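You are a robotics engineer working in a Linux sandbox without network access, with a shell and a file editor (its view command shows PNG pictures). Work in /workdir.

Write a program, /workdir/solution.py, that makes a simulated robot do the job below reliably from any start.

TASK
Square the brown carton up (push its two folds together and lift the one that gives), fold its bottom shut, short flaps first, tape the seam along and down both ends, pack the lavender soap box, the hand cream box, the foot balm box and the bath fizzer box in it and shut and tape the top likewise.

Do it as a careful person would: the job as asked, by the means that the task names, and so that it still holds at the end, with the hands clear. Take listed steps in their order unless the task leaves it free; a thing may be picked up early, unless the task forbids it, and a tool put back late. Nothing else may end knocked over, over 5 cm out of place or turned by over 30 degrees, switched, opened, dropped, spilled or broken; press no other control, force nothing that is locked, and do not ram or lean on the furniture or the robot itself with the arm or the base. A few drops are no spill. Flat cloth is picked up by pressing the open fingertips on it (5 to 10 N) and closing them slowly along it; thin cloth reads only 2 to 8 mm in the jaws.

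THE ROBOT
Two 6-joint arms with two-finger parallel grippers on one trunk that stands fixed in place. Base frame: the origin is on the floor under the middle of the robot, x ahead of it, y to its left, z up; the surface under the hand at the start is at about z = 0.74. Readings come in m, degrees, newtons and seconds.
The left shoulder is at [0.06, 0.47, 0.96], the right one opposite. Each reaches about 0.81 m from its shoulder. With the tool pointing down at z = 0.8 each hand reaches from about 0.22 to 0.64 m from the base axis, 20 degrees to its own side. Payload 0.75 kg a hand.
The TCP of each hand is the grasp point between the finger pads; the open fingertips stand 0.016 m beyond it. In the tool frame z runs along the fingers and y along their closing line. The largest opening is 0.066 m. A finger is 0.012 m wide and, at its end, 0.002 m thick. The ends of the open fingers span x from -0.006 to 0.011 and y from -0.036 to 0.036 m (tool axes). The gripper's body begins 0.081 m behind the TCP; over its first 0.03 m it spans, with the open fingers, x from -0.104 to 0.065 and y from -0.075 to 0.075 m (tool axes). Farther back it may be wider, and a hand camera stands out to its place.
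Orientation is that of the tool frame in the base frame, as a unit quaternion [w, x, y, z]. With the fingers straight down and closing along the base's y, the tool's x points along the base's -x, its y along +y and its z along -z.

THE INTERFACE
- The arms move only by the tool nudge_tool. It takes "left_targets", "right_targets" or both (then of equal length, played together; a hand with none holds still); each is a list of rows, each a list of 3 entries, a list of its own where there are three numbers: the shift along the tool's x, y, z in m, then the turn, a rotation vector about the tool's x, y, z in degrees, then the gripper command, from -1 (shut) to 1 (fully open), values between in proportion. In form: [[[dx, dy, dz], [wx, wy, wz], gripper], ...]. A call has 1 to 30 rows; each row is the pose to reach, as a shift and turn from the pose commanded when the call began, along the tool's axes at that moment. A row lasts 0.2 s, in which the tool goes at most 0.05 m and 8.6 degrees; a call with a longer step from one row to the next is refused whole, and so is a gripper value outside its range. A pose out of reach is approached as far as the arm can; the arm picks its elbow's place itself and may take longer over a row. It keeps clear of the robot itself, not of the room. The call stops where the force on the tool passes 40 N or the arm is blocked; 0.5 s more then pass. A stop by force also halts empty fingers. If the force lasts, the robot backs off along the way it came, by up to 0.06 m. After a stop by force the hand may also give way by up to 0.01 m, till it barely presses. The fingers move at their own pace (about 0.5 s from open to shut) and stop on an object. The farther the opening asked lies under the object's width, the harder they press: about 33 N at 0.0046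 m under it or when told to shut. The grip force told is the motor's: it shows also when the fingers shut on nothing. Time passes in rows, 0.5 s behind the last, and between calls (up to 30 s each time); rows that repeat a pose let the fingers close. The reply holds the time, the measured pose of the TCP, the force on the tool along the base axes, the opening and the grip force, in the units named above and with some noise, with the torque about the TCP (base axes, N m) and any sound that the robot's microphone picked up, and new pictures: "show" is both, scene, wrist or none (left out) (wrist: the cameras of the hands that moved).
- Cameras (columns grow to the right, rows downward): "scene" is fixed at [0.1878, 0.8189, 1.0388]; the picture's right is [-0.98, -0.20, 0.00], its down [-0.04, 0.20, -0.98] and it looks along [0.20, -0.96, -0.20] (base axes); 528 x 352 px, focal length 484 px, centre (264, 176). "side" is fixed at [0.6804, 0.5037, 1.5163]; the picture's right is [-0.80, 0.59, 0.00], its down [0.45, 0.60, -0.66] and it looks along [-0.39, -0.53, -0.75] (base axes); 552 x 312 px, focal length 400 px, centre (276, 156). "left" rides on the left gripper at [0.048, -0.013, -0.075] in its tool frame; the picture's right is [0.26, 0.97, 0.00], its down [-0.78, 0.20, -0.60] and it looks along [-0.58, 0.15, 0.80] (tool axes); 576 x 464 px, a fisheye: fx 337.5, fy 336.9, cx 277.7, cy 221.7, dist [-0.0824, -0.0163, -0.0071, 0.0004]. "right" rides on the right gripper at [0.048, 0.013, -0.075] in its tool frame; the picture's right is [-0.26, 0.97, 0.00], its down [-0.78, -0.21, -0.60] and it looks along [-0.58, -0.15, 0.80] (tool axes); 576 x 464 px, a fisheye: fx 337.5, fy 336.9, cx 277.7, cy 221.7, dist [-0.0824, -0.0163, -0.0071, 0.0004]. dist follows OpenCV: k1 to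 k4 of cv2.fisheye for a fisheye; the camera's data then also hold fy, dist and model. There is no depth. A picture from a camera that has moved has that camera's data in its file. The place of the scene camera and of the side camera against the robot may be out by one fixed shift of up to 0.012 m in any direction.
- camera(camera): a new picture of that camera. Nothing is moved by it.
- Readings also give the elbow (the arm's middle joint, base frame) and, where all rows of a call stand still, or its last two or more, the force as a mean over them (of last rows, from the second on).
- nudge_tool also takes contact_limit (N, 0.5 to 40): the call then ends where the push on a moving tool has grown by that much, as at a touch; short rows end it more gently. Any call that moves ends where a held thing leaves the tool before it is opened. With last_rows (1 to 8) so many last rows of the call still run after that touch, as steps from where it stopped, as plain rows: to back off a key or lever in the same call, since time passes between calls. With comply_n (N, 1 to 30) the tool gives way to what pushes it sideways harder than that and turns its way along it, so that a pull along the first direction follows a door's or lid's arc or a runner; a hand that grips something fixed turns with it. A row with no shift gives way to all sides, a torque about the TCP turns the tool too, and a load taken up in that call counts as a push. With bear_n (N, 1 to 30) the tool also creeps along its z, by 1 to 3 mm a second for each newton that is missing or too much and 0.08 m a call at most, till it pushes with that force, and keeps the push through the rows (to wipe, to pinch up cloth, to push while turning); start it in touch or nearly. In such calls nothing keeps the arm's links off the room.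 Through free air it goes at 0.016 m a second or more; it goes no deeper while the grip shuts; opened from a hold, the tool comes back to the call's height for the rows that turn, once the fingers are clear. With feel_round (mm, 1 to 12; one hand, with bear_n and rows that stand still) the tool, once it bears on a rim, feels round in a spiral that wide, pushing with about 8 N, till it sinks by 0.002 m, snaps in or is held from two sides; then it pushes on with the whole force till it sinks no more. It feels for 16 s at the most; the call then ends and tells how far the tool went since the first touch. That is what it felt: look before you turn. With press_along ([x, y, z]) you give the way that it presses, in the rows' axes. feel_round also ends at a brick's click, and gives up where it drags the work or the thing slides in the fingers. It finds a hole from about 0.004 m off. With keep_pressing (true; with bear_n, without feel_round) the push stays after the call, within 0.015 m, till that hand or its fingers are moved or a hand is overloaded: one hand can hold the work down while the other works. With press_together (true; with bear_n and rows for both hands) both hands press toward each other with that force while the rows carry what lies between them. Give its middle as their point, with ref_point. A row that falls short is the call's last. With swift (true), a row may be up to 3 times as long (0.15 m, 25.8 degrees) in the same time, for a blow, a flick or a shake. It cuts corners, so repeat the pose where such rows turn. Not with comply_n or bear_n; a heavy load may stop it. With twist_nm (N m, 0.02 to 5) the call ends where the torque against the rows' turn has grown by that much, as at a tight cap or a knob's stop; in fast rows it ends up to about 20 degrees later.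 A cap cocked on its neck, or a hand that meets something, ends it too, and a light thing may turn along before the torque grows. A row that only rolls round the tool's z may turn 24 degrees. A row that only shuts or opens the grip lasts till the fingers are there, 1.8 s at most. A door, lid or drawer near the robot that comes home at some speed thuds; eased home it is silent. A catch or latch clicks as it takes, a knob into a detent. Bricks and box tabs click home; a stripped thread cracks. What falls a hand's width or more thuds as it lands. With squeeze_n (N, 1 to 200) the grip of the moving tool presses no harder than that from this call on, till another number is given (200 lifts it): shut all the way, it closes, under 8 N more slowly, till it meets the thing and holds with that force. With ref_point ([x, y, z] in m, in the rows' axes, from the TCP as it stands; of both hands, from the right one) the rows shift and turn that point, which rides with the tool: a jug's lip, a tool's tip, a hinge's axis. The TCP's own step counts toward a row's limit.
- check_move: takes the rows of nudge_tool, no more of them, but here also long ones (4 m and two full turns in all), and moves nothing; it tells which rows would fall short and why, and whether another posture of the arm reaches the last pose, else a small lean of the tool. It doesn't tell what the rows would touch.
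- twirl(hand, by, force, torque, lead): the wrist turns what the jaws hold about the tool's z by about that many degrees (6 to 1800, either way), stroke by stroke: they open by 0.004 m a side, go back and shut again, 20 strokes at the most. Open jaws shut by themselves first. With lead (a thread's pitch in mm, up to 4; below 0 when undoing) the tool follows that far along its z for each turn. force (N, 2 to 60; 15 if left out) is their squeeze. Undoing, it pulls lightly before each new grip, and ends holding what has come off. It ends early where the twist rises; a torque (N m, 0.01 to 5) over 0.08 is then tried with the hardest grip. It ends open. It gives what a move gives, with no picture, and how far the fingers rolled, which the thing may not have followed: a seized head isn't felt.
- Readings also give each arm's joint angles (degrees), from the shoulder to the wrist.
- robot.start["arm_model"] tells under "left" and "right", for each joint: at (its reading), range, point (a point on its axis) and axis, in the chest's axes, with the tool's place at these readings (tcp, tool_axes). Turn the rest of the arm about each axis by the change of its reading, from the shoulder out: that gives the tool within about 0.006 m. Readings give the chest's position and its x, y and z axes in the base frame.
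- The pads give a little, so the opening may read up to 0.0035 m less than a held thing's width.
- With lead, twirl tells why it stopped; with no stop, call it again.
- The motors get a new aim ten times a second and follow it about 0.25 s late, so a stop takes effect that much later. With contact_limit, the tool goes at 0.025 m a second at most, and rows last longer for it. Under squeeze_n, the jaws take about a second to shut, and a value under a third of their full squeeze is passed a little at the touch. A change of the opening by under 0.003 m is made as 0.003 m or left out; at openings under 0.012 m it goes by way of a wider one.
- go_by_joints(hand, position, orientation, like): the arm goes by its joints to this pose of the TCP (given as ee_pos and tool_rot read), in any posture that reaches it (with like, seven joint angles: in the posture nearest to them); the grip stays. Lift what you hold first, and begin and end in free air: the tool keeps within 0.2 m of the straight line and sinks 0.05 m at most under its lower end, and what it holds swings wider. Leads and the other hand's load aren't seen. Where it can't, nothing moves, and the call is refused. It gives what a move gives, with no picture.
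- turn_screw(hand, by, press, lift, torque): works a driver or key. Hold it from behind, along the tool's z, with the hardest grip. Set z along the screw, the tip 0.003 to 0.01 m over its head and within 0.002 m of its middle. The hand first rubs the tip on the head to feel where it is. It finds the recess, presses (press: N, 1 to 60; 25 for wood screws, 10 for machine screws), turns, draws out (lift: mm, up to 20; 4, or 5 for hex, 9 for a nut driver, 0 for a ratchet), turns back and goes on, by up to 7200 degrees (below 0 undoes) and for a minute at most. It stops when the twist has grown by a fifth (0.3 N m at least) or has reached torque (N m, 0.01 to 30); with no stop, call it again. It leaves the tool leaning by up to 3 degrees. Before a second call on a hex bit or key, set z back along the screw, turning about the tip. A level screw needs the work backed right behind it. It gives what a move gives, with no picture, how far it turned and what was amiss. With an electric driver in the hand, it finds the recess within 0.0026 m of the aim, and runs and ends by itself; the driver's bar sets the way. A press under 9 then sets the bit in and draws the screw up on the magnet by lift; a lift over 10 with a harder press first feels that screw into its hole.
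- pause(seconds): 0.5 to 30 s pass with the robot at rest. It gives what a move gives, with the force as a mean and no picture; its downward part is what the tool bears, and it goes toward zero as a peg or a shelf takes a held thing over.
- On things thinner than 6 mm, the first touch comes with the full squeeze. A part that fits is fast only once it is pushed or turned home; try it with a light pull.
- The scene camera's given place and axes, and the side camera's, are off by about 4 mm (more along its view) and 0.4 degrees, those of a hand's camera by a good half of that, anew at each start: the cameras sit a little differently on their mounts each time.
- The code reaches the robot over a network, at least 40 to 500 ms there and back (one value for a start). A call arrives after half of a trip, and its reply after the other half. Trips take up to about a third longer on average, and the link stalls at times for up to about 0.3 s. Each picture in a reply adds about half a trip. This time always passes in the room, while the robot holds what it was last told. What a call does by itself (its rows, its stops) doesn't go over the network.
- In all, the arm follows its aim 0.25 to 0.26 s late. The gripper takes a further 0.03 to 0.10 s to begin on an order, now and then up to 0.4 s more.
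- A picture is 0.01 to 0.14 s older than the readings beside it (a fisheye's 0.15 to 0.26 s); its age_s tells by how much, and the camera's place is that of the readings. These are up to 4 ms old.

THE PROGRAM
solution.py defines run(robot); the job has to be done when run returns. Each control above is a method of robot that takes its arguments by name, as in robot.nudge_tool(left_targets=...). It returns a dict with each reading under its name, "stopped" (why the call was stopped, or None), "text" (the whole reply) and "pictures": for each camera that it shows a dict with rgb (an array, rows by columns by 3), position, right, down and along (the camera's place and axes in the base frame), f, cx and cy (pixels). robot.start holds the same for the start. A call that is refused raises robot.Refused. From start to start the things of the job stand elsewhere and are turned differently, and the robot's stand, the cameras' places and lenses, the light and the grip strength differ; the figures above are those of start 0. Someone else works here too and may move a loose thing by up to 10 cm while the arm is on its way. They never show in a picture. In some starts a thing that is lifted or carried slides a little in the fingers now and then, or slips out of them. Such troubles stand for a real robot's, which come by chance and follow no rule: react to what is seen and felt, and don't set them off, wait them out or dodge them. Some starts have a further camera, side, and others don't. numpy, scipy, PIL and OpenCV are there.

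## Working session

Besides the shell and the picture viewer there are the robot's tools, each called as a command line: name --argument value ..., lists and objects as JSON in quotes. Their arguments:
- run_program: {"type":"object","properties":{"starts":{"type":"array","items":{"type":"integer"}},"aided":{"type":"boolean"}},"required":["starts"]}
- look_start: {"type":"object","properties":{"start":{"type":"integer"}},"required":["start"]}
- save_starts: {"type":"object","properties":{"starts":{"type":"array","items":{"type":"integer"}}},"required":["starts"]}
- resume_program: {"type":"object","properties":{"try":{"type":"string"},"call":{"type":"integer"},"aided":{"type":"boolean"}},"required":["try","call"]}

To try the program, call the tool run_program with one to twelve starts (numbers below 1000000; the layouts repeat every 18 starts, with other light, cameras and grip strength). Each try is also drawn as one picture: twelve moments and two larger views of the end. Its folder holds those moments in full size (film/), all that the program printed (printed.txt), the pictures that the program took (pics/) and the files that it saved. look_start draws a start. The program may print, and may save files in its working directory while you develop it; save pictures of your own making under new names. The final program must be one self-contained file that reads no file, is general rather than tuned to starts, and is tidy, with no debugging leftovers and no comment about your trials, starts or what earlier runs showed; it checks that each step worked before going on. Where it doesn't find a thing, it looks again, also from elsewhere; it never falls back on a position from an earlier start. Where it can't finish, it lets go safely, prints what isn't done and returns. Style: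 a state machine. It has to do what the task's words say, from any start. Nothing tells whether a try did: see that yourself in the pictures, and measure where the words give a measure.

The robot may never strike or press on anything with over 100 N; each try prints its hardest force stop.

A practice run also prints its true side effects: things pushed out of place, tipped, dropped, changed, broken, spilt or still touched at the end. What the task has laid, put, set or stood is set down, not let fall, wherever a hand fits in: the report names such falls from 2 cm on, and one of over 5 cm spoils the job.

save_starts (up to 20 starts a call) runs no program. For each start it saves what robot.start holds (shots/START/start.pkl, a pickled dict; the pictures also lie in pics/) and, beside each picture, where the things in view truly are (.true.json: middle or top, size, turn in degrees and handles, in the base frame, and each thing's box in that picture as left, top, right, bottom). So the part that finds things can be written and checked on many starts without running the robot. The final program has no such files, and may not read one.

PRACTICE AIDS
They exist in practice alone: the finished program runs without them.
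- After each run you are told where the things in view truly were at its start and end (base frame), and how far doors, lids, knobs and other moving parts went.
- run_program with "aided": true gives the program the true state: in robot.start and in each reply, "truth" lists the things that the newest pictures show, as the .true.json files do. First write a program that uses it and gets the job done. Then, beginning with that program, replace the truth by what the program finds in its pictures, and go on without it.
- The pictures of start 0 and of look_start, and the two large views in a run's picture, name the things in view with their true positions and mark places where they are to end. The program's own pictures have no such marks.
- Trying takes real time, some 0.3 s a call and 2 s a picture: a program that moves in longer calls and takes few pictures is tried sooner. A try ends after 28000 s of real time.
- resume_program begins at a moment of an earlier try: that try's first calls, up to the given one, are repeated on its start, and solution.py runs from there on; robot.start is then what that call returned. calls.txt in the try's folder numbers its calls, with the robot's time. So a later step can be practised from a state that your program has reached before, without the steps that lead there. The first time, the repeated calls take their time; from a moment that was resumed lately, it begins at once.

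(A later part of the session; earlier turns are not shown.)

```bash
cd /workdir && cat src/10_geometry.py src/20_motion.py
```

```text
import re

import cv2
import numpy as np
from scipy.ndimage import map_coordinates
from scipy.optimize import least_squares, minimize
from scipy.spatial import cKDTree
from scipy.spatial.transform import Rotation

TABLE = 0.74
HANDS = ("left", "right")


class Trouble(Exception):
    """A step did not work and cannot be put right where it stands."""


# ---------------------------------------------------------------- geometry

def vec(*values):
    return np.array(values, float)


def unit(v):
    return v / np.linalg.norm(v, axis=-1, keepdims=True)


def wrap(angle):
    return (angle + 180) % 360 - 180


def cos_sin(angle):
    return np.cos(np.radians(angle)), np.sin(np.radians(angle))


def rot_x(angle):
    c, s = cos_sin(angle)
    return np.array([[1, 0, 0], [0, c, -s], [0, s, c]])


def rot_y(angle):
    c, s = cos_sin(angle)
    return np.array([[c, 0, s], [0, 1, 0], [-s, 0, c]])


def rot_z(angle):
    c, s = cos_sin(angle)
    return np.array([[c, -s, 0], [s, c, 0], [0, 0, 1]])


def from_rotvec(v):
    return Rotation.from_rotvec(v, degrees=True).as_matrix()


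def to_rotvec(R):
    return Rotation.from_matrix(R).as_rotvec(degrees=True)


class Pose:
    """A rigid placement. pose @ pose composes, pose @ points maps points."""

    def __init__(self, p=(0, 0, 0), R=None):
        self.p = np.array(p, float)
        self.R = np.eye(3) if R is None else R

    def __matmul__(self, other):
        if isinstance(other, Pose):
            return Pose(self.p + self.R @ other.p, self.R @ other.R)
        return self.p + np.asarray(other, float) @ self.R.T

    def inv(self):
        return Pose(-self.R.T @ self.p, self.R.T)

    def shifted(self, *shift):
        return Pose(self.p + np.ravel(shift), self.R)

    def toward(self, other, t):
        return Pose(self.p + t * (other.p - self.p), self.R @ from_rotvec(t * to_rotvec(self.R.T @ other.R)))

    def gap(self, other):
        """Distance and angle to another pose."""
        return np.linalg.norm(other.p - self.p), np.linalg.norm(to_rotvec(self.R.T @ other.R))

    @property
    def yaw(self):
        return np.degrees(np.arctan2(self.R[1, 0], self.R[0, 0]))


def on_table(x, y, yaw):
    return Pose((x, y, TABLE), rot_z(yaw))


def aim(heading, tilt=0.0, roll=0.0):
    """Tool axes: fingers tilted from straight down toward a heading, then rolled about themselves."""
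    return rot_z(heading) @ rot_y(-tilt) @ np.diag([-1.0, 1, -1]) @ rot_z(roll)


def placed(point, R, at):
    """The tool pose that brings a point of the tool to a place."""
    return Pose(np.array(at, float) - R @ np.array(point, float), R)


# -------------------------------------------------------------- kinematics

SHOULDER = {"left": vec(0.06, 0.47, 0.96), "right": vec(0.06, -0.47, 0.96)}
JOINT_SIGN = {"left": vec(-1, 1, 1, -1, 1, -1), "right": vec(1, 1, 1, 1, 1, 1)}
JOINT_RANGE = np.array([[-175, 175], [-104, 70], [2, 178], [-175, 175], [-105, 126], [-175, 175]], float)
UPPER_ARM, FOREARM, HAND = vec(0.06, 0, 0.3), 0.3, 0.2


def links(hand, q):
    """Elbow, wrist and tool pose at these joint angles."""
    elbow = SHOULDER[hand] + rot_z(q[0]) @ rot_y(q[1]) @ UPPER_ARM
    forearm = rot_z(q[0]) @ rot_y(q[1] + q[2])
    wrist = elbow + FOREARM * forearm[:, 2]
    R = forearm @ rot_z(q[3]) @ rot_y(q[4]) @ rot_z(q[5])
    return elbow, wrist, Pose(wrist + HAND * R[:, 2], R)


def forward(hand, q):
    return links(hand, q)[2]


def inverse(hand, pose, near=None):
    """Joint angles for a tool pose, in the posture nearest to `near`; None if out of reach."""
    w = pose.p - HAND * pose.R[:, 2] - SHOULDER[hand]
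    upper, span = np.linalg.norm(UPPER_ARM), np.linalg.norm(w)
    if not 0.05 < span < upper + FOREARM - 1e-3:
        return None
    crook = np.arctan2(UPPER_ARM[0], UPPER_ARM[2])
    at_shoulder = np.arccos((upper ** 2 + span ** 2 - FOREARM ** 2) / (2 * upper * span))
    at_elbow = np.arccos((upper ** 2 + FOREARM ** 2 - span ** 2) / (2 * upper * FOREARM))
    arm = np.degrees([np.arctan2(w[1], w[0]),
                      np.arctan2(np.hypot(w[0], w[1]), w[2]) - at_shoulder - crook,
                      np.pi - at_elbow + crook])
    M = (rot_z(arm[0]) @ rot_y(arm[1] + arm[2])).T @ pose.R
    wrist = np.degrees([np.arctan2(M[1, 2], M[0, 2]), np.arccos(np.clip(M[2, 2], -1, 1)), np.arctan2(M[2, 1], -M[2, 0])])
    if near is None:
        return np.r_[arm, wrist]
    postures = [np.r_[arm, near[3:] + wrap(x - near[3:])] for x in (wrist, wrist * (1, -1, 1) + (180, 0, 180))]
    return min(postures, key=lambda q: np.abs(q - near).sum())


def joint_margin(q):
    """Degrees left to the nearest joint stop."""
    return -99.0 if q is None else min((q - JOINT_RANGE[:, 0]).min(), (JOINT_RANGE[:, 1] - q).min())


def gravity_load(hand, q):
    """The arm's own weight as torque about the shoulder and the elbow."""
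    elbow, wrist, tool = links(hand, q)
    out = vec(*cos_sin(q[0]), 0)
    masses = [(0.8, (SHOULDER[hand] + elbow) / 2), (0.7, (elbow + wrist) / 2), (0.9, wrist + 0.08 * tool.R[:, 2])]
    return (9.8 * sum(m * (c - SHOULDER[hand]) @ out for m, c in masses),
            9.8 * sum(m * (c - elbow) @ out for m, c in masses[1:]))


# ------------------------------------------------------------------ motion

ROW_TIME, ROW_SHIFT, ROW_TURN = 0.2, 0.04, 6.5
OPEN, SHUT = 0.066, 0.0
FINGERTIP = vec(0.004, 0, 0.016)
JOINT_STIFFNESS = vec(1.25, 4.0, 3.5, 0.7, 1.5, 0.5)  # N m a degree


class Arm:
    """One arm. Poses are true ones; `errors` tells how the motors' readings differ from them."""

    def __init__(self, hand, reply):
        self.hand = hand
        self.errors = np.zeros(15)
        self.reply = reply
        self.sent = self.read_pose()
        self.opening = OPEN
        self.load = np.zeros((0, 3))
        self.trim = np.zeros(6)
        self.drift = np.zeros(6)
        self.q = self.joints()

    def read_pose(self):
        w, x, y, z = self.reply[self.hand + "_tool_rot"]
        return Pose(self.reply[self.hand + "_ee_pos"], Rotation.from_quat([x, y, z, w]).as_matrix())

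    def read_joints(self):
        told = np.delete(self.reply[self.hand + "_joint angles"], 2) * JOINT_SIGN[self.hand]
        q = inverse(self.hand, self.read_pose(), told)
        return q if q is not None and np.abs(q - told).max() < 1 else told

    def joints(self):
        return self.read_joints() + self.errors[:6]

    def place(self, q):
        return forward(self.hand, q).shifted(self.errors[6:9])

    def solve(self, pose, near=None):
        return inverse(self.hand, pose.shifted(-self.errors[6:9]), near)

    @property
    def pose(self):
        """Where the tool is."""
        return self.place(self.joints())

    @property
    def target(self):
        """Where the tool was last asked to be."""
        return self.place(self.q)

    @property
    def width(self):
        return self.reply[self.hand + "_width"]

    @property
    def force(self):
        return np.array(self.reply[self.hand + "_ft_force"])

    def pushing(self, pose, force, point=FINGERTIP):
        """The pose to ask for so that the soft joints, held at `pose`, push with this force at a point of the tool."""
        q = self.solve(pose, self.q)
        if q is None:
            return pose
        slopes = np.array([self.place(q + e) @ point - pose @ point for e in 0.01 * np.eye(6)]) / np.radians(0.01)
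        return self.place(q + slopes @ force / JOINT_STIFFNESS)

    def lag(self, q):
        """How far the joints are expected to rest from their command, by weight and friction."""
        shoulder, elbow = gravity_load(self.hand, q)
        sag = vec(0, 0.09 * shoulder - 0.05, -0.07 * elbow, 0.3, 0.2, -0.1)
        friction = vec(0.05, 0.15 + 0.05 * abs(shoulder), 0.2, 0.1, 0.15, 0.1)
        return sag - friction * self.drift

    def command(self, q):
        """The pose to send so that the joints come to q."""
        self.drift = np.clip(self.drift + (q - self.q) / 0.25, -1, 1)
        self.q = q
        return forward(self.hand, q - self.errors[:6] - self.lag(q) + self.trim)

    def halted(self, sent):
        """Take over the pose at which a call was stopped."""
        self.sent = sent
        q = inverse(self.hand, sent, self.read_joints())
        q = (self.read_joints() if q is None else q) + self.errors[:6] - self.trim
        self.q = q + self.lag(q)


class Rig:
    """The two arms and their cameras."""

    def __init__(self, robot):
        self.robot = robot
        self.arms = {hand: Arm(hand, robot.start) for hand in HANDS}
        self.left, self.right = self.arms["left"], self.arms["right"]
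        self.mounts = {hand: self.arms[hand].read_pose().inv() @ camera_pose(robot.start["pictures"][hand])
                       for hand in HANDS}

    def call(self, name, **arguments):
        reply = getattr(self.robot, name)(**arguments)
        for arm in self.arms.values():
            if arm.hand + "_ee_pos" in reply:
                arm.reply = reply
        return reply

    def wait(self, seconds=0.5):
        self.call("pause", seconds=seconds)

    def look(self, hand):
        """A picture from a hand's camera."""
        arm = self.arms[hand]
        picture = self.call("camera", camera=hand)["pictures"][hand]
        return View(picture, hand, arm.read_joints(), arm.read_pose().inv() @ camera_pose(picture), arm.errors)

    def play(self, tracks, **options):
        """Run rows of (joints, opening) for one or both hands. Returns why it stopped, or None."""
        count = len(next(iter(tracks.values())))
        for first in range(0, count, 24):
            rows, sent = {}, {}
            for hand, track in tracks.items():
                arm, part = self.arms[hand], track[first:first + 24]
                sent[hand] = [arm.sent] + [arm.command(q) for q, _ in part]
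                steps = [arm.sent.inv() @ pose for pose in sent[hand][1:]]
                rows[hand + "_targets"] = [[s.p.tolist(), to_rotvec(s.R).tolist(), float(np.clip(2 * w / OPEN - 1, -1, 1))]
                                           for s, (_, w) in zip(steps, part)]
                arm.sent, arm.opening = sent[hand][-1], part[-1][1]
            reply = self.call("nudge_tool", **rows, **options)
            if reply["stopped"]:
                for hand in tracks:
                    self.arms[hand].halted(self.stopped_at(self.arms[hand], sent[hand], reply["text"]))
                return reply["stopped"]
        return None

    @staticmethod
    def stopped_at(arm, poses, text):
        """The commanded pose after a stop: the measured one, or the point on the rows' line nearest to it."""
        here = arm.read_pose()
        row = re.search(r"in row (\d+)", text)
        if "on the row's line" not in text or not row:
            return here
        poses, nearest = poses[:int(row.group(1)) + 1], []
        for a, b in zip(poses, poses[1:]):
            step = b.p - a.p
            nearest.append(a.toward(b, np.clip((here.p - a.p) @ step / (step @ step + 1e-12), 0, 1)))
        return min(nearest, key=lambda pose: np.linalg.norm(pose.p - here.p))

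    def move(self, left=None, right=None, speed=0.12, turn=30.0, hold=0, opening=None, **options):
        """Straight lines through poses (one, or a list) for one or both hands, in step with each other."""
        paths = {hand: path if isinstance(path, list) else [path]
                 for hand, path in zip(HANDS, (left, right)) if path is not None}
        tracks = {hand: [] for hand in paths}
        last = {hand: self.arms[hand].target for hand in paths}
        for k in range(max(map(len, paths.values()))):
            goal = {hand: path[min(k, len(path) - 1)] for hand, path in paths.items()}
            distance, angle = np.max([last[hand].gap(goal[hand]) for hand in paths], axis=0)
            count = max(1, int(np.ceil(max(distance / min(speed * ROW_TIME, ROW_SHIFT * 0.8),
                                           angle / min(turn * ROW_TIME, ROW_TURN)) - 1e-3)))
            for hand, track in tracks.items():
                arm = self.arms[hand]
                for i in range(count):
                    q = arm.solve(last[hand].toward(goal[hand], (i + 1) / count), track[-1][0] if track else arm.q)
                    if joint_margin(q - arm.errors[:6] if q is not None else None) < 0:
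                        raise Trouble(f"the {hand} hand cannot reach {np.round(goal[hand].p, 3)}")
                    track.append((q, arm.opening if opening is None else opening))
            last = goal
        return self.play({hand: track + track[-1:] * hold for hand, track in tracks.items()}, **options)

    def swing(self, hand, postures, pace=1.0, **options):
        """Go by the joints through these postures."""
        arm, track = self.arms[hand], []
        last = arm.q
        for q in postures:
            fine = [arm.place(last + (q - last) * t) for t in np.linspace(0, 1, 9)]
            distance, angle = 8 * np.max([a.gap(b) for a, b in zip(fine, fine[1:])], axis=0)
            count = int(np.ceil(max(distance / (ROW_SHIFT * 0.8), angle / ROW_TURN, np.abs(q - last).max() / 8, 1) / pace))
            track += [(last + (q - last) * (i + 1) / count, arm.opening) for i in range(count)]
            last = q
        return self.play({hand: track}, **options)

    def grip(self, hand, opening, hold=4, **options):
        return self.play({hand: [(self.arms[hand].q, opening)] * hold}, **options)

    def settle(self, *hands, within=0.0015):
        """In free air: trim the command till the tool rests where it was asked to."""
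        for _ in range(4):
            off = [self.arms[hand] for hand in hands]
            off = [arm for arm in off if np.any(np.array(arm.pose.gap(arm.target)) > (within, 0.7))]
            if not off:
                return
            for arm in off:
                arm.trim = np.clip(arm.trim + 0.8 * (arm.q - arm.joints()), -2.5, 2.5)
            self.play({arm.hand: [(arm.q, arm.opening)] * 2 for arm in off})

    def resync(self, hand):
        """In free air: make the commanded pose known again after a stop."""
        arm = self.arms[hand]
        arm.trim = np.zeros(6)
        arm.sent = arm.command(arm.q)
        x, y, z, w = Rotation.from_matrix(arm.sent.R).as_quat()
        like = np.insert((arm.q - arm.errors[:6]) * JOINT_SIGN[hand], 2, 0)
        self.call("go_by_joints", hand=hand, position=arm.sent.p.tolist(),
                  orientation=[float(v) for v in (w, x, y, z)], like=like.tolist())
```

```bash
cd /workdir && cat src/25_space.py src/30_camera.py src/40_flat.py src/50_views.py src/80_job.py
```

```text
# --------------------------------------------------------------- free space

def block_points(low, high, spacing=0.025):
    """Points on the faces of a block."""
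    axes = [np.linspace(a, b, 2 + int((b - a) / spacing)) for a, b in zip(low, high)]
    points = np.stack(np.meshgrid(*axes), -1).reshape(-1, 3)
    return points[np.any((points == low) | (points == high), axis=1)]


class Block:
    """An obstacle: a block between two corners in a frame."""

    def __init__(self, frame, low, high):
        self.to_local, self.low, self.high = frame.inv(), np.array(low, float), np.array(high, float)

    def distance(self, points):
        local = self.to_local @ points
        beyond = np.maximum(self.low - local, local - self.high)
        return (np.linalg.norm(np.maximum(beyond, 0), axis=-1) + np.minimum(beyond.max(-1), 0)).min()


TABLE_TOP = Block(Pose(), (-1, -2, 0), (2, 2, TABLE))
STAND = Block(Pose(), (-0.4, -0.62, 0), (0.165, 0.62, 0.83))
HAND_BODY = np.vstack([block_points(*corners) for corners in (
    ((-0.017, -0.075, -0.1), (0.026, 0.075, -0.072)), ((0.03, -0.022, -0.085), (0.065, 0.022, -0.065)),
    ((-0.104, -0.03, -0.125), (-0.05, 0.03, -0.083)), ((-0.035, -0.035, -0.2), (0.035, 0.035, -0.1)))])


def hand_points(opening):
    """Points on a hand with its fingers this far apart, in the tool frame."""
    finger = [(x, side * (opening / 2 + y), z)
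              for t in np.linspace(0, 1, 4) for x in (-0.002 - 0.023 * t, 0.010 + 0.022 * t)
              for y in (0, 0.002 + 0.022 * t) for z in [0.016 - 0.066 * t] for side in (-1, 1)]
    return np.vstack([finger, HAND_BODY])


def limb_points(arm, q):
    """Points on the middle line of the upper arm and the forearm."""
    elbow, wrist, _ = links(arm.hand, q)
    t = np.linspace(0, 1, 8)[:, None]
    return np.vstack([SHOULDER[arm.hand] + t[3:] * (elbow - SHOULDER[arm.hand]), elbow + t * (wrist - elbow)])


class Space:
    """What one arm, with what it carries, has to keep clear of."""

    def __init__(self, arm, blocks, other=None, load=None):
        self.arm, self.blocks = arm, blocks
        self.points = hand_points(arm.opening)
        if load is not None:
            self.points = np.vstack([self.points, load])
        self.other = other and (cKDTree(other.target @ np.vstack([hand_points(other.opening), other.load])),
                                cKDTree(limb_points(other, other.q)))

    def room(self, q):
        """The least distance to anything at these joint angles."""
        if joint_margin(q) < 6:
            return -1.0
        hand, limbs = self.arm.place(q) @ self.points, limb_points(self.arm, q)
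        gaps = [min(block.distance(hand), block.distance(limbs) - 0.035) for block in self.blocks]
        gaps.append(np.hypot(*(hand[hand[:, 2] < 1.05] - SHOULDER[self.arm.hand])[:, :2].T).min(initial=1) - 0.09)
        gaps.append(np.linalg.norm(hand[::4, None] - limbs[None, :4], axis=-1).min() - 0.05)
        if self.other:
            for tree, thick in zip(self.other, (0.015, 0.05)):
                gaps += [tree.query(hand)[0].min() - thick, tree.query(limbs)[0].min() - thick - 0.035]
        return min(gaps)

    def passable(self, a, b, margins):
        """Whether the way by the joints from a to b keeps margins that may be less near its two ends."""
        count = 2 + int(np.abs(b - a).max() / 3)
        for t in sorted(np.linspace(0, 1, count), key=lambda t: abs(t - 0.5)):
            steps = np.array([t, 1 - t]) * (count - 1)
            if self.room(a + t * (b - a)) < min(0.025, *(np.array(margins) + 0.002 * steps)):
                return False
        return True

    def route(self, goal):
        """Postures that lead to the goal, or None."""
        arm, start = self.arm, self.arm.q
        first, last = self.room(start) - 0.003, self.room(goal) - 0.003

        def raised(q, height):
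            return arm.solve(arm.place(q).shifted(0, 0, height), q)

        rng = np.random.default_rng(0)
        ways = [[]] + [[raised(start, a), raised(goal, b)] for a in (0, 0.05, 0.12, 0.2) for b in (0, 0.05, 0.12, 0.2)]
        ways += [[raised(start, rng.choice([0, 0.06])), (start + goal) / 2 + rng.normal(0, 22, 6) - (0, 20, 0, 0, 0, 0),
                  raised(goal, rng.choice([0, 0.06]))] for _ in range(150)]
        for way in ways:
            if any(q is None for q in way):
                continue
            stops = [start] + [q for q in way if min(np.abs(q - start).max(), np.abs(q - goal).max()) > 0.5] + [goal]
            margins = [first] + [0.025] * (len(stops) - 2) + [last]
            if all(self.room(q) > 0.025 for q in stops[1:-1]) and all(
                    self.passable(*stops[i:i + 2], margins[i:i + 2]) for i in range(len(stops) - 1)):
                return stops[1:]
        return None


def postures_along(arm, poses, near):
    """The joint angles through a row of poses, or None where they leave the range or come near a straight wrist."""
    track = []
    for pose in poses:
        near = arm.solve(pose, near)
        if joint_margin(near) < 6 or abs(near[4]) < 12 or near[2] < 22 or (track and np.abs(near - track[-1]).max() > 60):
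            return None
        track.append(near)
    return track


def best_posture(arm, poses):
    """The posture at the first of these poses from which all of them can be run through; None if there is none."""
    q = arm.solve(poses[0])
    if q is None:
        return None
    flipped = np.r_[q[:3], wrap(q[3] + 180), -q[4], wrap(q[5] + 180)]
    tracks = [track for track in (postures_along(arm, poses, near) for near in (q, flipped)) if track]
    return min(tracks, key=lambda track: np.abs(np.array(track)[:, 3]).max())[0] if tracks else None


# ----------------------------------------------------------------- cameras

def camera_pose(picture):
    axes = np.array([picture["right"], picture["down"], picture["along"]]).T
    return Pose(picture["position"], Rotation.from_matrix(axes).as_matrix())


def true_camera(hand, joints, mount, errors):
    """A hand camera's place, from the joints as read and the arm's errors."""
    tool = forward(hand, joints + errors[:6]).shifted(errors[6:9])
    return tool @ Pose(mount.p + errors[9:12], from_rotvec(errors[12:15]) @ mount.R)


class View:
    """A picture from a hand's fisheye camera, with the place it was taken from."""

    def __init__(self, picture, hand, joints, mount, errors):
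        self.rgb = np.asarray(picture["rgb"])
        self.focal = vec(picture["f"], picture["fy"])
        self.centre = vec(picture["cx"], picture["cy"])
        self.dist = np.array(picture["dist"], float)
        self.hand, self.joints, self.mount = hand, joints, mount
        self.pose = true_camera(hand, joints, mount, errors)
        self.clear = self.unobstructed()

    def bend(self, angle):
        t = np.minimum(angle, 1.25) ** 2
        k = self.dist
        return 1 + t * (k[0] + t * (k[1] + t * (k[2] + t * k[3])))

    def project(self, points, pose=None):
        q = (pose or self.pose).inv() @ points
        radius = np.hypot(q[..., 0], q[..., 1]) + 1e-12
        angle = np.arctan2(radius, q[..., 2])
        return self.centre + self.focal * q[..., :2] * (angle * self.bend(angle) / radius)[..., None]

    def rays(self, pixels):
        q = (np.asarray(pixels, float) - self.centre) / self.focal
        radius = np.linalg.norm(q, axis=-1) + 1e-12
        angle = radius
        for _ in range(10):
            angle = radius / self.bend(angle)
        local = np.concatenate([q * (np.sin(angle) / radius)[..., None], np.cos(angle)[..., None]], -1)
        return local @ self.pose.R.T

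    def unobstructed(self):
        """1 where the picture shows the room, 0 on the open fingers and outside the lens's circle."""
        mask = np.zeros(self.rgb.shape[:2], np.uint8)
        cv2.circle(mask, tuple(int(v) for v in self.centre), 305, 1, -1)
        for side in (-1, 1):
            outline = [(x, side * y, z) for x, y, z in FINGER_CORNERS]
            hull = cv2.convexHull(self.project(outline, self.mount).astype(np.int32))
            cv2.fillConvexPoly(mask, hull, 0)
            cv2.polylines(mask, [hull], True, 0, 26)
        mask[:2] = mask[-2:] = mask[:, :2] = mask[:, -2:] = 0
        return mask

    def sample(self, image, points, pose=None):
        """An image's values at a grid of points in the room."""
        pixels = self.project(points, pose).astype(np.float32)
        return cv2.remap(image, pixels[..., 0], pixels[..., 1], cv2.INTER_LINEAR)


FINGER_CORNERS = [(-0.003, 0.033, 0.016), (0.009, 0.033, 0.016), (0.009, 0.036, 0.016), (-0.003, 0.036, 0.016),
                  (-0.024, 0.034, -0.05), (0.032, 0.036, -0.045), (0.032, 0.058, -0.045), (-0.024, 0.058, -0.05),
                  (0.02, 0.058, -0.07), (-0.017, 0.058, -0.075), (-0.017, 0.038, -0.075)]


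def plan_grid(frame, xs, ys, height):
    """Points of a level grid in a frame; rows follow y, columns x."""
    x, y = np.meshgrid(xs, ys)
    return frame @ np.stack([x, y, np.full_like(x, height)], -1)


def find_edges(view, image, points, outward, span, pose=None):
    """For points on a model's edges, the strongest fall of the image across each edge, within span pixels."""
    along = np.cross(outward, vec(0, 0, 1))
    pixels = view.project(points, pose)
    tangent = unit(view.project(points + 0.001 * along, pose) - pixels)
    normal = np.stack([tangent[:, 1], -tangent[:, 0]], 1)
    normal *= np.sign(((view.project(points + 0.001 * outward, pose) - pixels) * normal).sum(1))[:, None]
    steps = np.arange(-span, span + 0.01, 0.5)
    lines = pixels[:, None] + steps[None, :, None] * normal[:, None]
    values = map_coordinates(image, [lines[..., 1], lines[..., 0]], order=1)
    seen = map_coordinates(view.clear, [lines[..., 1], lines[..., 0]], order=0).min(1) > 0
    fall = values[:, :-4] - values[:, 4:]
    best = fall.argmax(1)
    inner, rows = np.clip(best, 1, fall.shape[1] - 2), np.arange(len(points))
    a, b, c = (fall[rows, inner + k] for k in (-1, 0, 1))
    offset = steps[inner + 2] + 0.5 * np.clip(0.5 * (a - c) / np.minimum(a - 2 * b + c, -1e-6), -1, 1)
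    return pixels + offset[:, None] * normal, normal, seen & (best == inner) & (b > 12)


# --------------------------------------------------------- the flat carton
# Its frame lies on the table under the middle of the front wall, which faces down. x runs from the near fold
# (front wall to left wall) to the far fold (right wall to back wall); the bottom flaps lie toward -y.

LENGTH, WIDTH, HEIGHT, FLAP, BOARD = 0.2, 0.14, 0.101, 0.07, 0.0035
NEAR_FOLD, FAR_FOLD, FLAT_TOP = -0.1, 0.239, 0.0125
FLAT_MIDDLE = vec(0.0695, 0, FLAT_TOP)


def flat_edges():
    """Points on the upper layer's edges, their outward normals, and which of them lie on the slots."""
    lines = [((-0.1, -0.042), (-0.1, 0.042), (-1, 0), False), ((0.239, -0.046), (0.239, 0.046), (1, 0), False)]
    for s in (1, -1):
        lines += [((-0.09, s * 0.1175), (0.03, s * 0.1175), (0, s), False),
                  ((0.048, s * 0.121), (0.23, s * 0.121), (0, s), False),
                  ((-0.097, s * 0.056), (-0.097, s * 0.112), (-1, 0), False),
                  ((0.236, s * 0.056), (0.236, s * 0.115), (1, 0), False),
                  ((0.0364, s * 0.056), (0.0364, s * 0.112), (1, 0), True),
                  ((0.0418, s * 0.056), (0.0418, s * 0.115), (-1, 0), True)]
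    points, outward, slot = [], [], []
    for a, b, normal, is_slot in lines:
        for x, y in np.linspace(a, b, int(np.hypot(b[0] - a[0], b[1] - a[1]) / 0.006)):
            points.append((x, y, np.interp(x, (-0.1, 0.039), (0.0075, FLAT_TOP))))
            outward.append((*normal, 0))
            slot.append(is_slot)
    return np.array(points), np.array(outward, float), np.array(slot)


def card_mask(rgb):
    """1 on what has the colour of lit card."""
    r, g, b = cv2.GaussianBlur(rgb, (0, 0), 1.0).astype(np.float32).transpose(2, 0, 1)
    return ((r > 95) & (r > g - 6) & (r - b > 0.1 * r) & (g > 0.68 * r) & (b > 0.33 * r)).astype(np.float32)


def flat_guesses(view, middle=None):
    """The best matches of the flat carton's outline on the table, in its two senses."""
    step, reach = 0.005, 0.42 if middle is None else 0.31
    centre = on_table(*((0.4, -0.2) if middle is None else middle[:2]), 0)
    axis = np.arange(-reach, reach, step)
    grid = plan_grid(centre, axis, axis, FLAT_TOP)
    evidence = view.sample((2 * card_mask(view.rgb) - 1) * view.clear, grid)
    x, y = np.meshgrid(*[np.arange(-46, 47) * step] * 2)
    best = (-np.inf, None)
    for yaw in range(-180, 0, 3):
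        c, s = cos_sin(yaw)
        outside = np.maximum(np.abs(c * x + s * y) - 0.168, np.abs(c * y - s * x) - 0.12)
        kernel = (0.5 * (outside < 0) + 0.5 * (np.abs(outside + 0.0125) < 0.0125) - (np.abs(outside - 0.0125) < 0.0125))
        score = cv2.filter2D(evidence, -1, kernel.astype(np.float32), borderType=cv2.BORDER_CONSTANT)
        if score.max() > best[0]:
            best = (score.max(), grid[np.unravel_index(score.argmax(), score.shape)], yaw)
    return [on_table(*best[1][:2], best[2] + turn) @ Pose((-FLAT_MIDDLE[0], 0, 0)) for turn in (0, 180)]


def camera_over_flat(view, guess):
    """Fit the camera to the flat carton's edges. Returns its pose in the carton's frame and the edge points that fit."""
    points, outward, slot = flat_edges()
    image = cv2.GaussianBlur(view.rgb[..., 0].astype(np.float32), (0, 0), 0.7)
    start, x = guess.inv() @ view.pose, np.zeros(6)

    def pose(x):
        return Pose(start.p + x[3:], from_rotvec(x[:3]) @ start.R)

    def misfit(x):
        across = ((view.project(points[used], pose(x)) - found[used]) * normal[used]).sum(1)
        return np.r_[across, x[:3] / 6, x[3:] / 0.03]

    for span in (20, 14, 8, 8, 4, 3, 3):
        found, normal, used = find_edges(view, image, points, outward, span, pose(x))
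        used &= ~slot | (span < 6)
        x = least_squares(misfit, x, loss="soft_l1", f_scale=span / 8, max_nfev=12).x
    fits = np.zeros(len(points), bool)
    fits[used] = np.abs(misfit(x)[:-6]) < 1.2
    return pose(x), fits


def sight_flat(view, middle=None):
    """The camera's pose in the flat carton's frame, or None where the picture doesn't show enough of it."""
    _, outward, slot = flat_edges()
    seen = [camera_over_flat(view, guess) for guess in flat_guesses(view, middle)]
    pose, fits = max(seen, key=lambda s: s[1].sum() + 3 * s[1][slot].sum())
    sides = [(fits & ~slot & (outward @ n > 0.5)).sum() for n in ((1, 0, 0), (-1, 0, 0), (0, 1, 0), (0, -1, 0))]
    return pose if fits.sum() > 85 and fits[slot].sum() > 8 and sorted(sides)[1] > 6 else None


# ------------------------------------------------------------- calibration

ERROR_SPREAD = vec(0.6, 0.6, 0.6, 4, 4, 4, 0.015, 0.015, 0.015, 0.003, 0.003, 0.003, 0.3, 0.3, 0.3)
USUAL_POSTURE = {"left": vec(-50, 25, 85, 0, 70, -50), "right": vec(35, 20, 95, 0, 65, 35)}


def fit_errors(sightings):
    """Both arms' errors from (view, camera in the carton's frame, number of the carton's place).

    Returns the errors by hand, the carton's places and each sighting's misfit."""
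    numbers = sorted({n for _, _, n in sightings})

    def unpack(x):
        errors = {hand: x[15 * i:15 * i + 15] * ERROR_SPREAD for i, hand in enumerate(HANDS)}
        return errors, {n: on_table(*x[30 + 3 * i:33 + 3 * i] * (0.01, 0.01, 1)) for i, n in enumerate(numbers)}

    def misfit(x):
        errors, places = unpack(x)
        rows = []
        for view, camera, n in sightings:
            told = places[n].inv() @ true_camera(view.hand, view.joints, view.mount, errors[view.hand])
            off = told @ camera.inv()
            rows += [(off @ FLAT_MIDDLE - FLAT_MIDDLE) / 0.0008, to_rotvec(off.R) / 0.2]
        for hand, q in USUAL_POSTURE.items():
            rows.append((forward(hand, q + errors[hand][:6]).p + errors[hand][6:9] - forward(hand, q).p) / 0.005)
        return np.concatenate(rows + [x[:30]])

    first = [next(view.pose @ camera.inv() for view, camera, k in sightings if k == n) for n in numbers]
    x = np.r_[np.zeros(30), np.ravel([(*100 * place.p[:2], place.yaw) for place in first])]
    for loss in ("linear", "soft_l1"):
        x = least_squares(misfit, x, loss=loss, f_scale=2.0, max_nfev=8).x
    return *unpack(x), np.linalg.norm(misfit(x)[:6 * len(sightings)].reshape(-1, 6), axis=1)


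# Points that bound a hand, in its tool frame.
HAND_OUTLINE = np.array([(x, y, z) for x, ys, z in (
    (0.003, (-0.037, 0.037), 0.016), (-0.025, (-0.058, 0.058), -0.05), (0.032, (-0.058, 0.058), -0.05),
    (-0.017, (-0.075, 0.075), -0.08), (0.026, (-0.075, 0.075), -0.08), (0.065, (-0.03, 0.03), -0.065),
    (-0.104, (-0.035, 0.035), -0.083), (-0.104, (-0.035, 0.035), -0.125), (0.035, (-0.04, 0.04), -0.2),
    (-0.035, (-0.04, 0.04), -0.2)) for y in ys])


def in_free_air(arm, q, floor=TABLE + 0.09):
    """Whether the hand is well above the low things, in front of the leaflet and clear of the robot's stand."""
    x, y, z = (arm.place(q) @ HAND_OUTLINE).T
    across = y if arm.hand == "right" else -y
    return (joint_margin(q) > 8 and z.min() > floor and (x - 0.5 * (z - 0.83)).max() < 0.56
            and not np.any((x < 0.21) & (z < 0.92)) and x.min() > 0.1 and across.max() < 0.22)


def free_between(arm, a, b):
    return all(in_free_air(arm, a + (b - a) * t) for t in np.linspace(0, 1, 12)[1:])


def viewing_postures(arm, view, flat, count, rng):
    """Postures, drawn at random, from which the hand's camera sees most of the flat carton."""
    edges, found = flat @ flat_edges()[0][::6], []
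    for _ in range(60 * count):
        R = aim(rng.uniform(-180, 180), rng.uniform(0, 80), rng.uniform(-180, 180))
        sight = R @ view.mount.R[:, 2]
        if sight[2] > -0.6:
            continue
        pose = placed(view.mount.p, R, flat @ FLAT_MIDDLE - sight * rng.uniform(0.2, 0.34) + rng.uniform(-0.03, 0.03, 3))
        q = arm.solve(pose)
        if q is None or q[2] < 35 or not 20 < q[4] < 112 or abs(q[3]) > 85 or not in_free_air(arm, q):
            continue
        column, row = view.project(edges, pose @ view.mount).T
        if map_coordinates(view.clear, [row, column], order=0).mean() > 0.62:
            found.append(q)
            if len(found) == count:
                break
    return found


def telling_tour(arm, view, postures, count):
    """Those of the postures that tell most about the arm's errors, in an order that can be travelled."""
    def slopes(q):
        exact = true_camera(arm.hand, q, view.mount, np.zeros(15))
        off = [true_camera(arm.hand, q, view.mount, e) @ exact.inv() for e in 0.01 * np.diag(ERROR_SPREAD)]
        middle = exact @ vec(0, 0, 0.27)
        return 100 * np.array([np.r_[(o @ middle - middle) / 0.0008, to_rotvec(o.R) / 0.2] for o in off])

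    gains = [s @ s.T for s in map(slopes, postures)]
    known, last, tour = np.eye(15), arm.q, []
    for _ in range(count):
        worth = [np.linalg.slogdet(known + g)[1] - np.abs(q - last).max() / 300 for g, q in zip(gains, postures)]
        best = next((i for i in np.argsort(worth)[::-1] if free_between(arm, last, postures[i])), None)
        if best is None:
            break
        known, last = known + gains.pop(best), postures.pop(best)
        tour.append(last)
    return tour


def fit_with_shove(sightings):
    """Fit the errors; where they don't fit, allow for the carton having been moved once between two sightings."""
    fit = fit_errors([(view, camera, 0) for view, camera in sightings])
    if np.sort(fit[2])[-2] > 8 or fit[2][-1] > 8:
        seen = [true_camera(v.hand, v.joints, v.mount, np.zeros(15)) @ camera.inv() for v, camera in sightings]
        jumps = [np.linalg.norm(a @ FLAT_MIDDLE - b @ FLAT_MIDDLE) + 0.1 * np.radians(abs(wrap(a.yaw - b.yaw)))
                 for a, b in zip(seen, seen[1:])]
        for cut in np.argsort(jumps)[::-1][:4]:
            other = fit_errors([(view, camera, int(i > cut)) for i, (view, camera) in enumerate(sightings)])
            if np.minimum(other[2], 20).sum() < 0.75 * np.minimum(fit[2], 20).sum():
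                fit = other
    errors, places, misfit = fit
    return errors, places[max(places)], misfit


# ----------------------------------------------------------------- the job

OTHER = {"left": "right", "right": "left"}
PARKED = {"left": Pose((0.30, 0.42, 1.06), aim(0)), "right": Pose((0.30, -0.45, 1.06), aim(0))}


class Job(Rig):
    """The state machine. Each state is a method that returns the name of the next one."""

    def __init__(self, robot):
        super().__init__(robot)
        self.flat = None
        self.things = {}

    def step(self, state):
        print(state.replace("_", " "))
        return getattr(self, state)()

    def blocks(self, *without):
        return [TABLE_TOP, STAND] + [block for name, blocks in self.things.items() if name not in without for block in blocks]

    def space(self, hand, *without):
        return Space(self.arms[hand], self.blocks(*without), self.arms[OTHER[hand]], self.arms[hand].load)

    def go(self, hand, poses, *without):
        """Bring a hand round all obstacles to the first of these poses, in a posture that reaches the others too."""
        poses = poses if isinstance(poses, list) else [poses]
        goal = best_posture(self.arms[hand], poses)
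        route = goal is not None and self.space(hand, *without).route(goal)
        if not route:
            raise Trouble(f"the {hand} hand finds no way to {np.round(poses[0].p, 3)}")
        if self.swing(hand, route + [goal]):
            raise Trouble(f"the {hand} hand met something on its way")

    def calibrate(self):
        """Look at the flat carton from many postures to learn how far the motors' readings are out."""
        rng, sightings = np.random.default_rng(0), []
        self.move(left=PARKED["left"], right=Pose((0.27, -0.2, 1.07), aim(0, -15)), speed=0.2)
        view = self.look("right")
        self.flat = flat_guesses(view)[0]
        for hand in ("right", "left"):
            arm = self.arms[hand]
            if hand == "left":
                view = self.look("left")
            for q in telling_tour(arm, view, viewing_postures(arm, view, self.flat, 70, rng), 9):
                self.swing(hand, [q, q, q])
                view = self.look(hand)
                camera = sight_flat(view, self.flat @ FLAT_MIDDLE)
                if camera is not None:
                    sightings.append((view, camera))
            self.swing(hand, [arm.solve(arm.target.shifted(0, 0, 0.0), arm.q), arm.solve(PARKED[hand])])
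        errors, self.flat, misfit = fit_with_shove(sightings)
        print(len(sightings), np.round(misfit, 1))
        for hand, arm in self.arms.items():
            arm.q = arm.q + errors[hand][:6] - arm.errors[:6]
            arm.errors = errors[hand]
        return "square"
```

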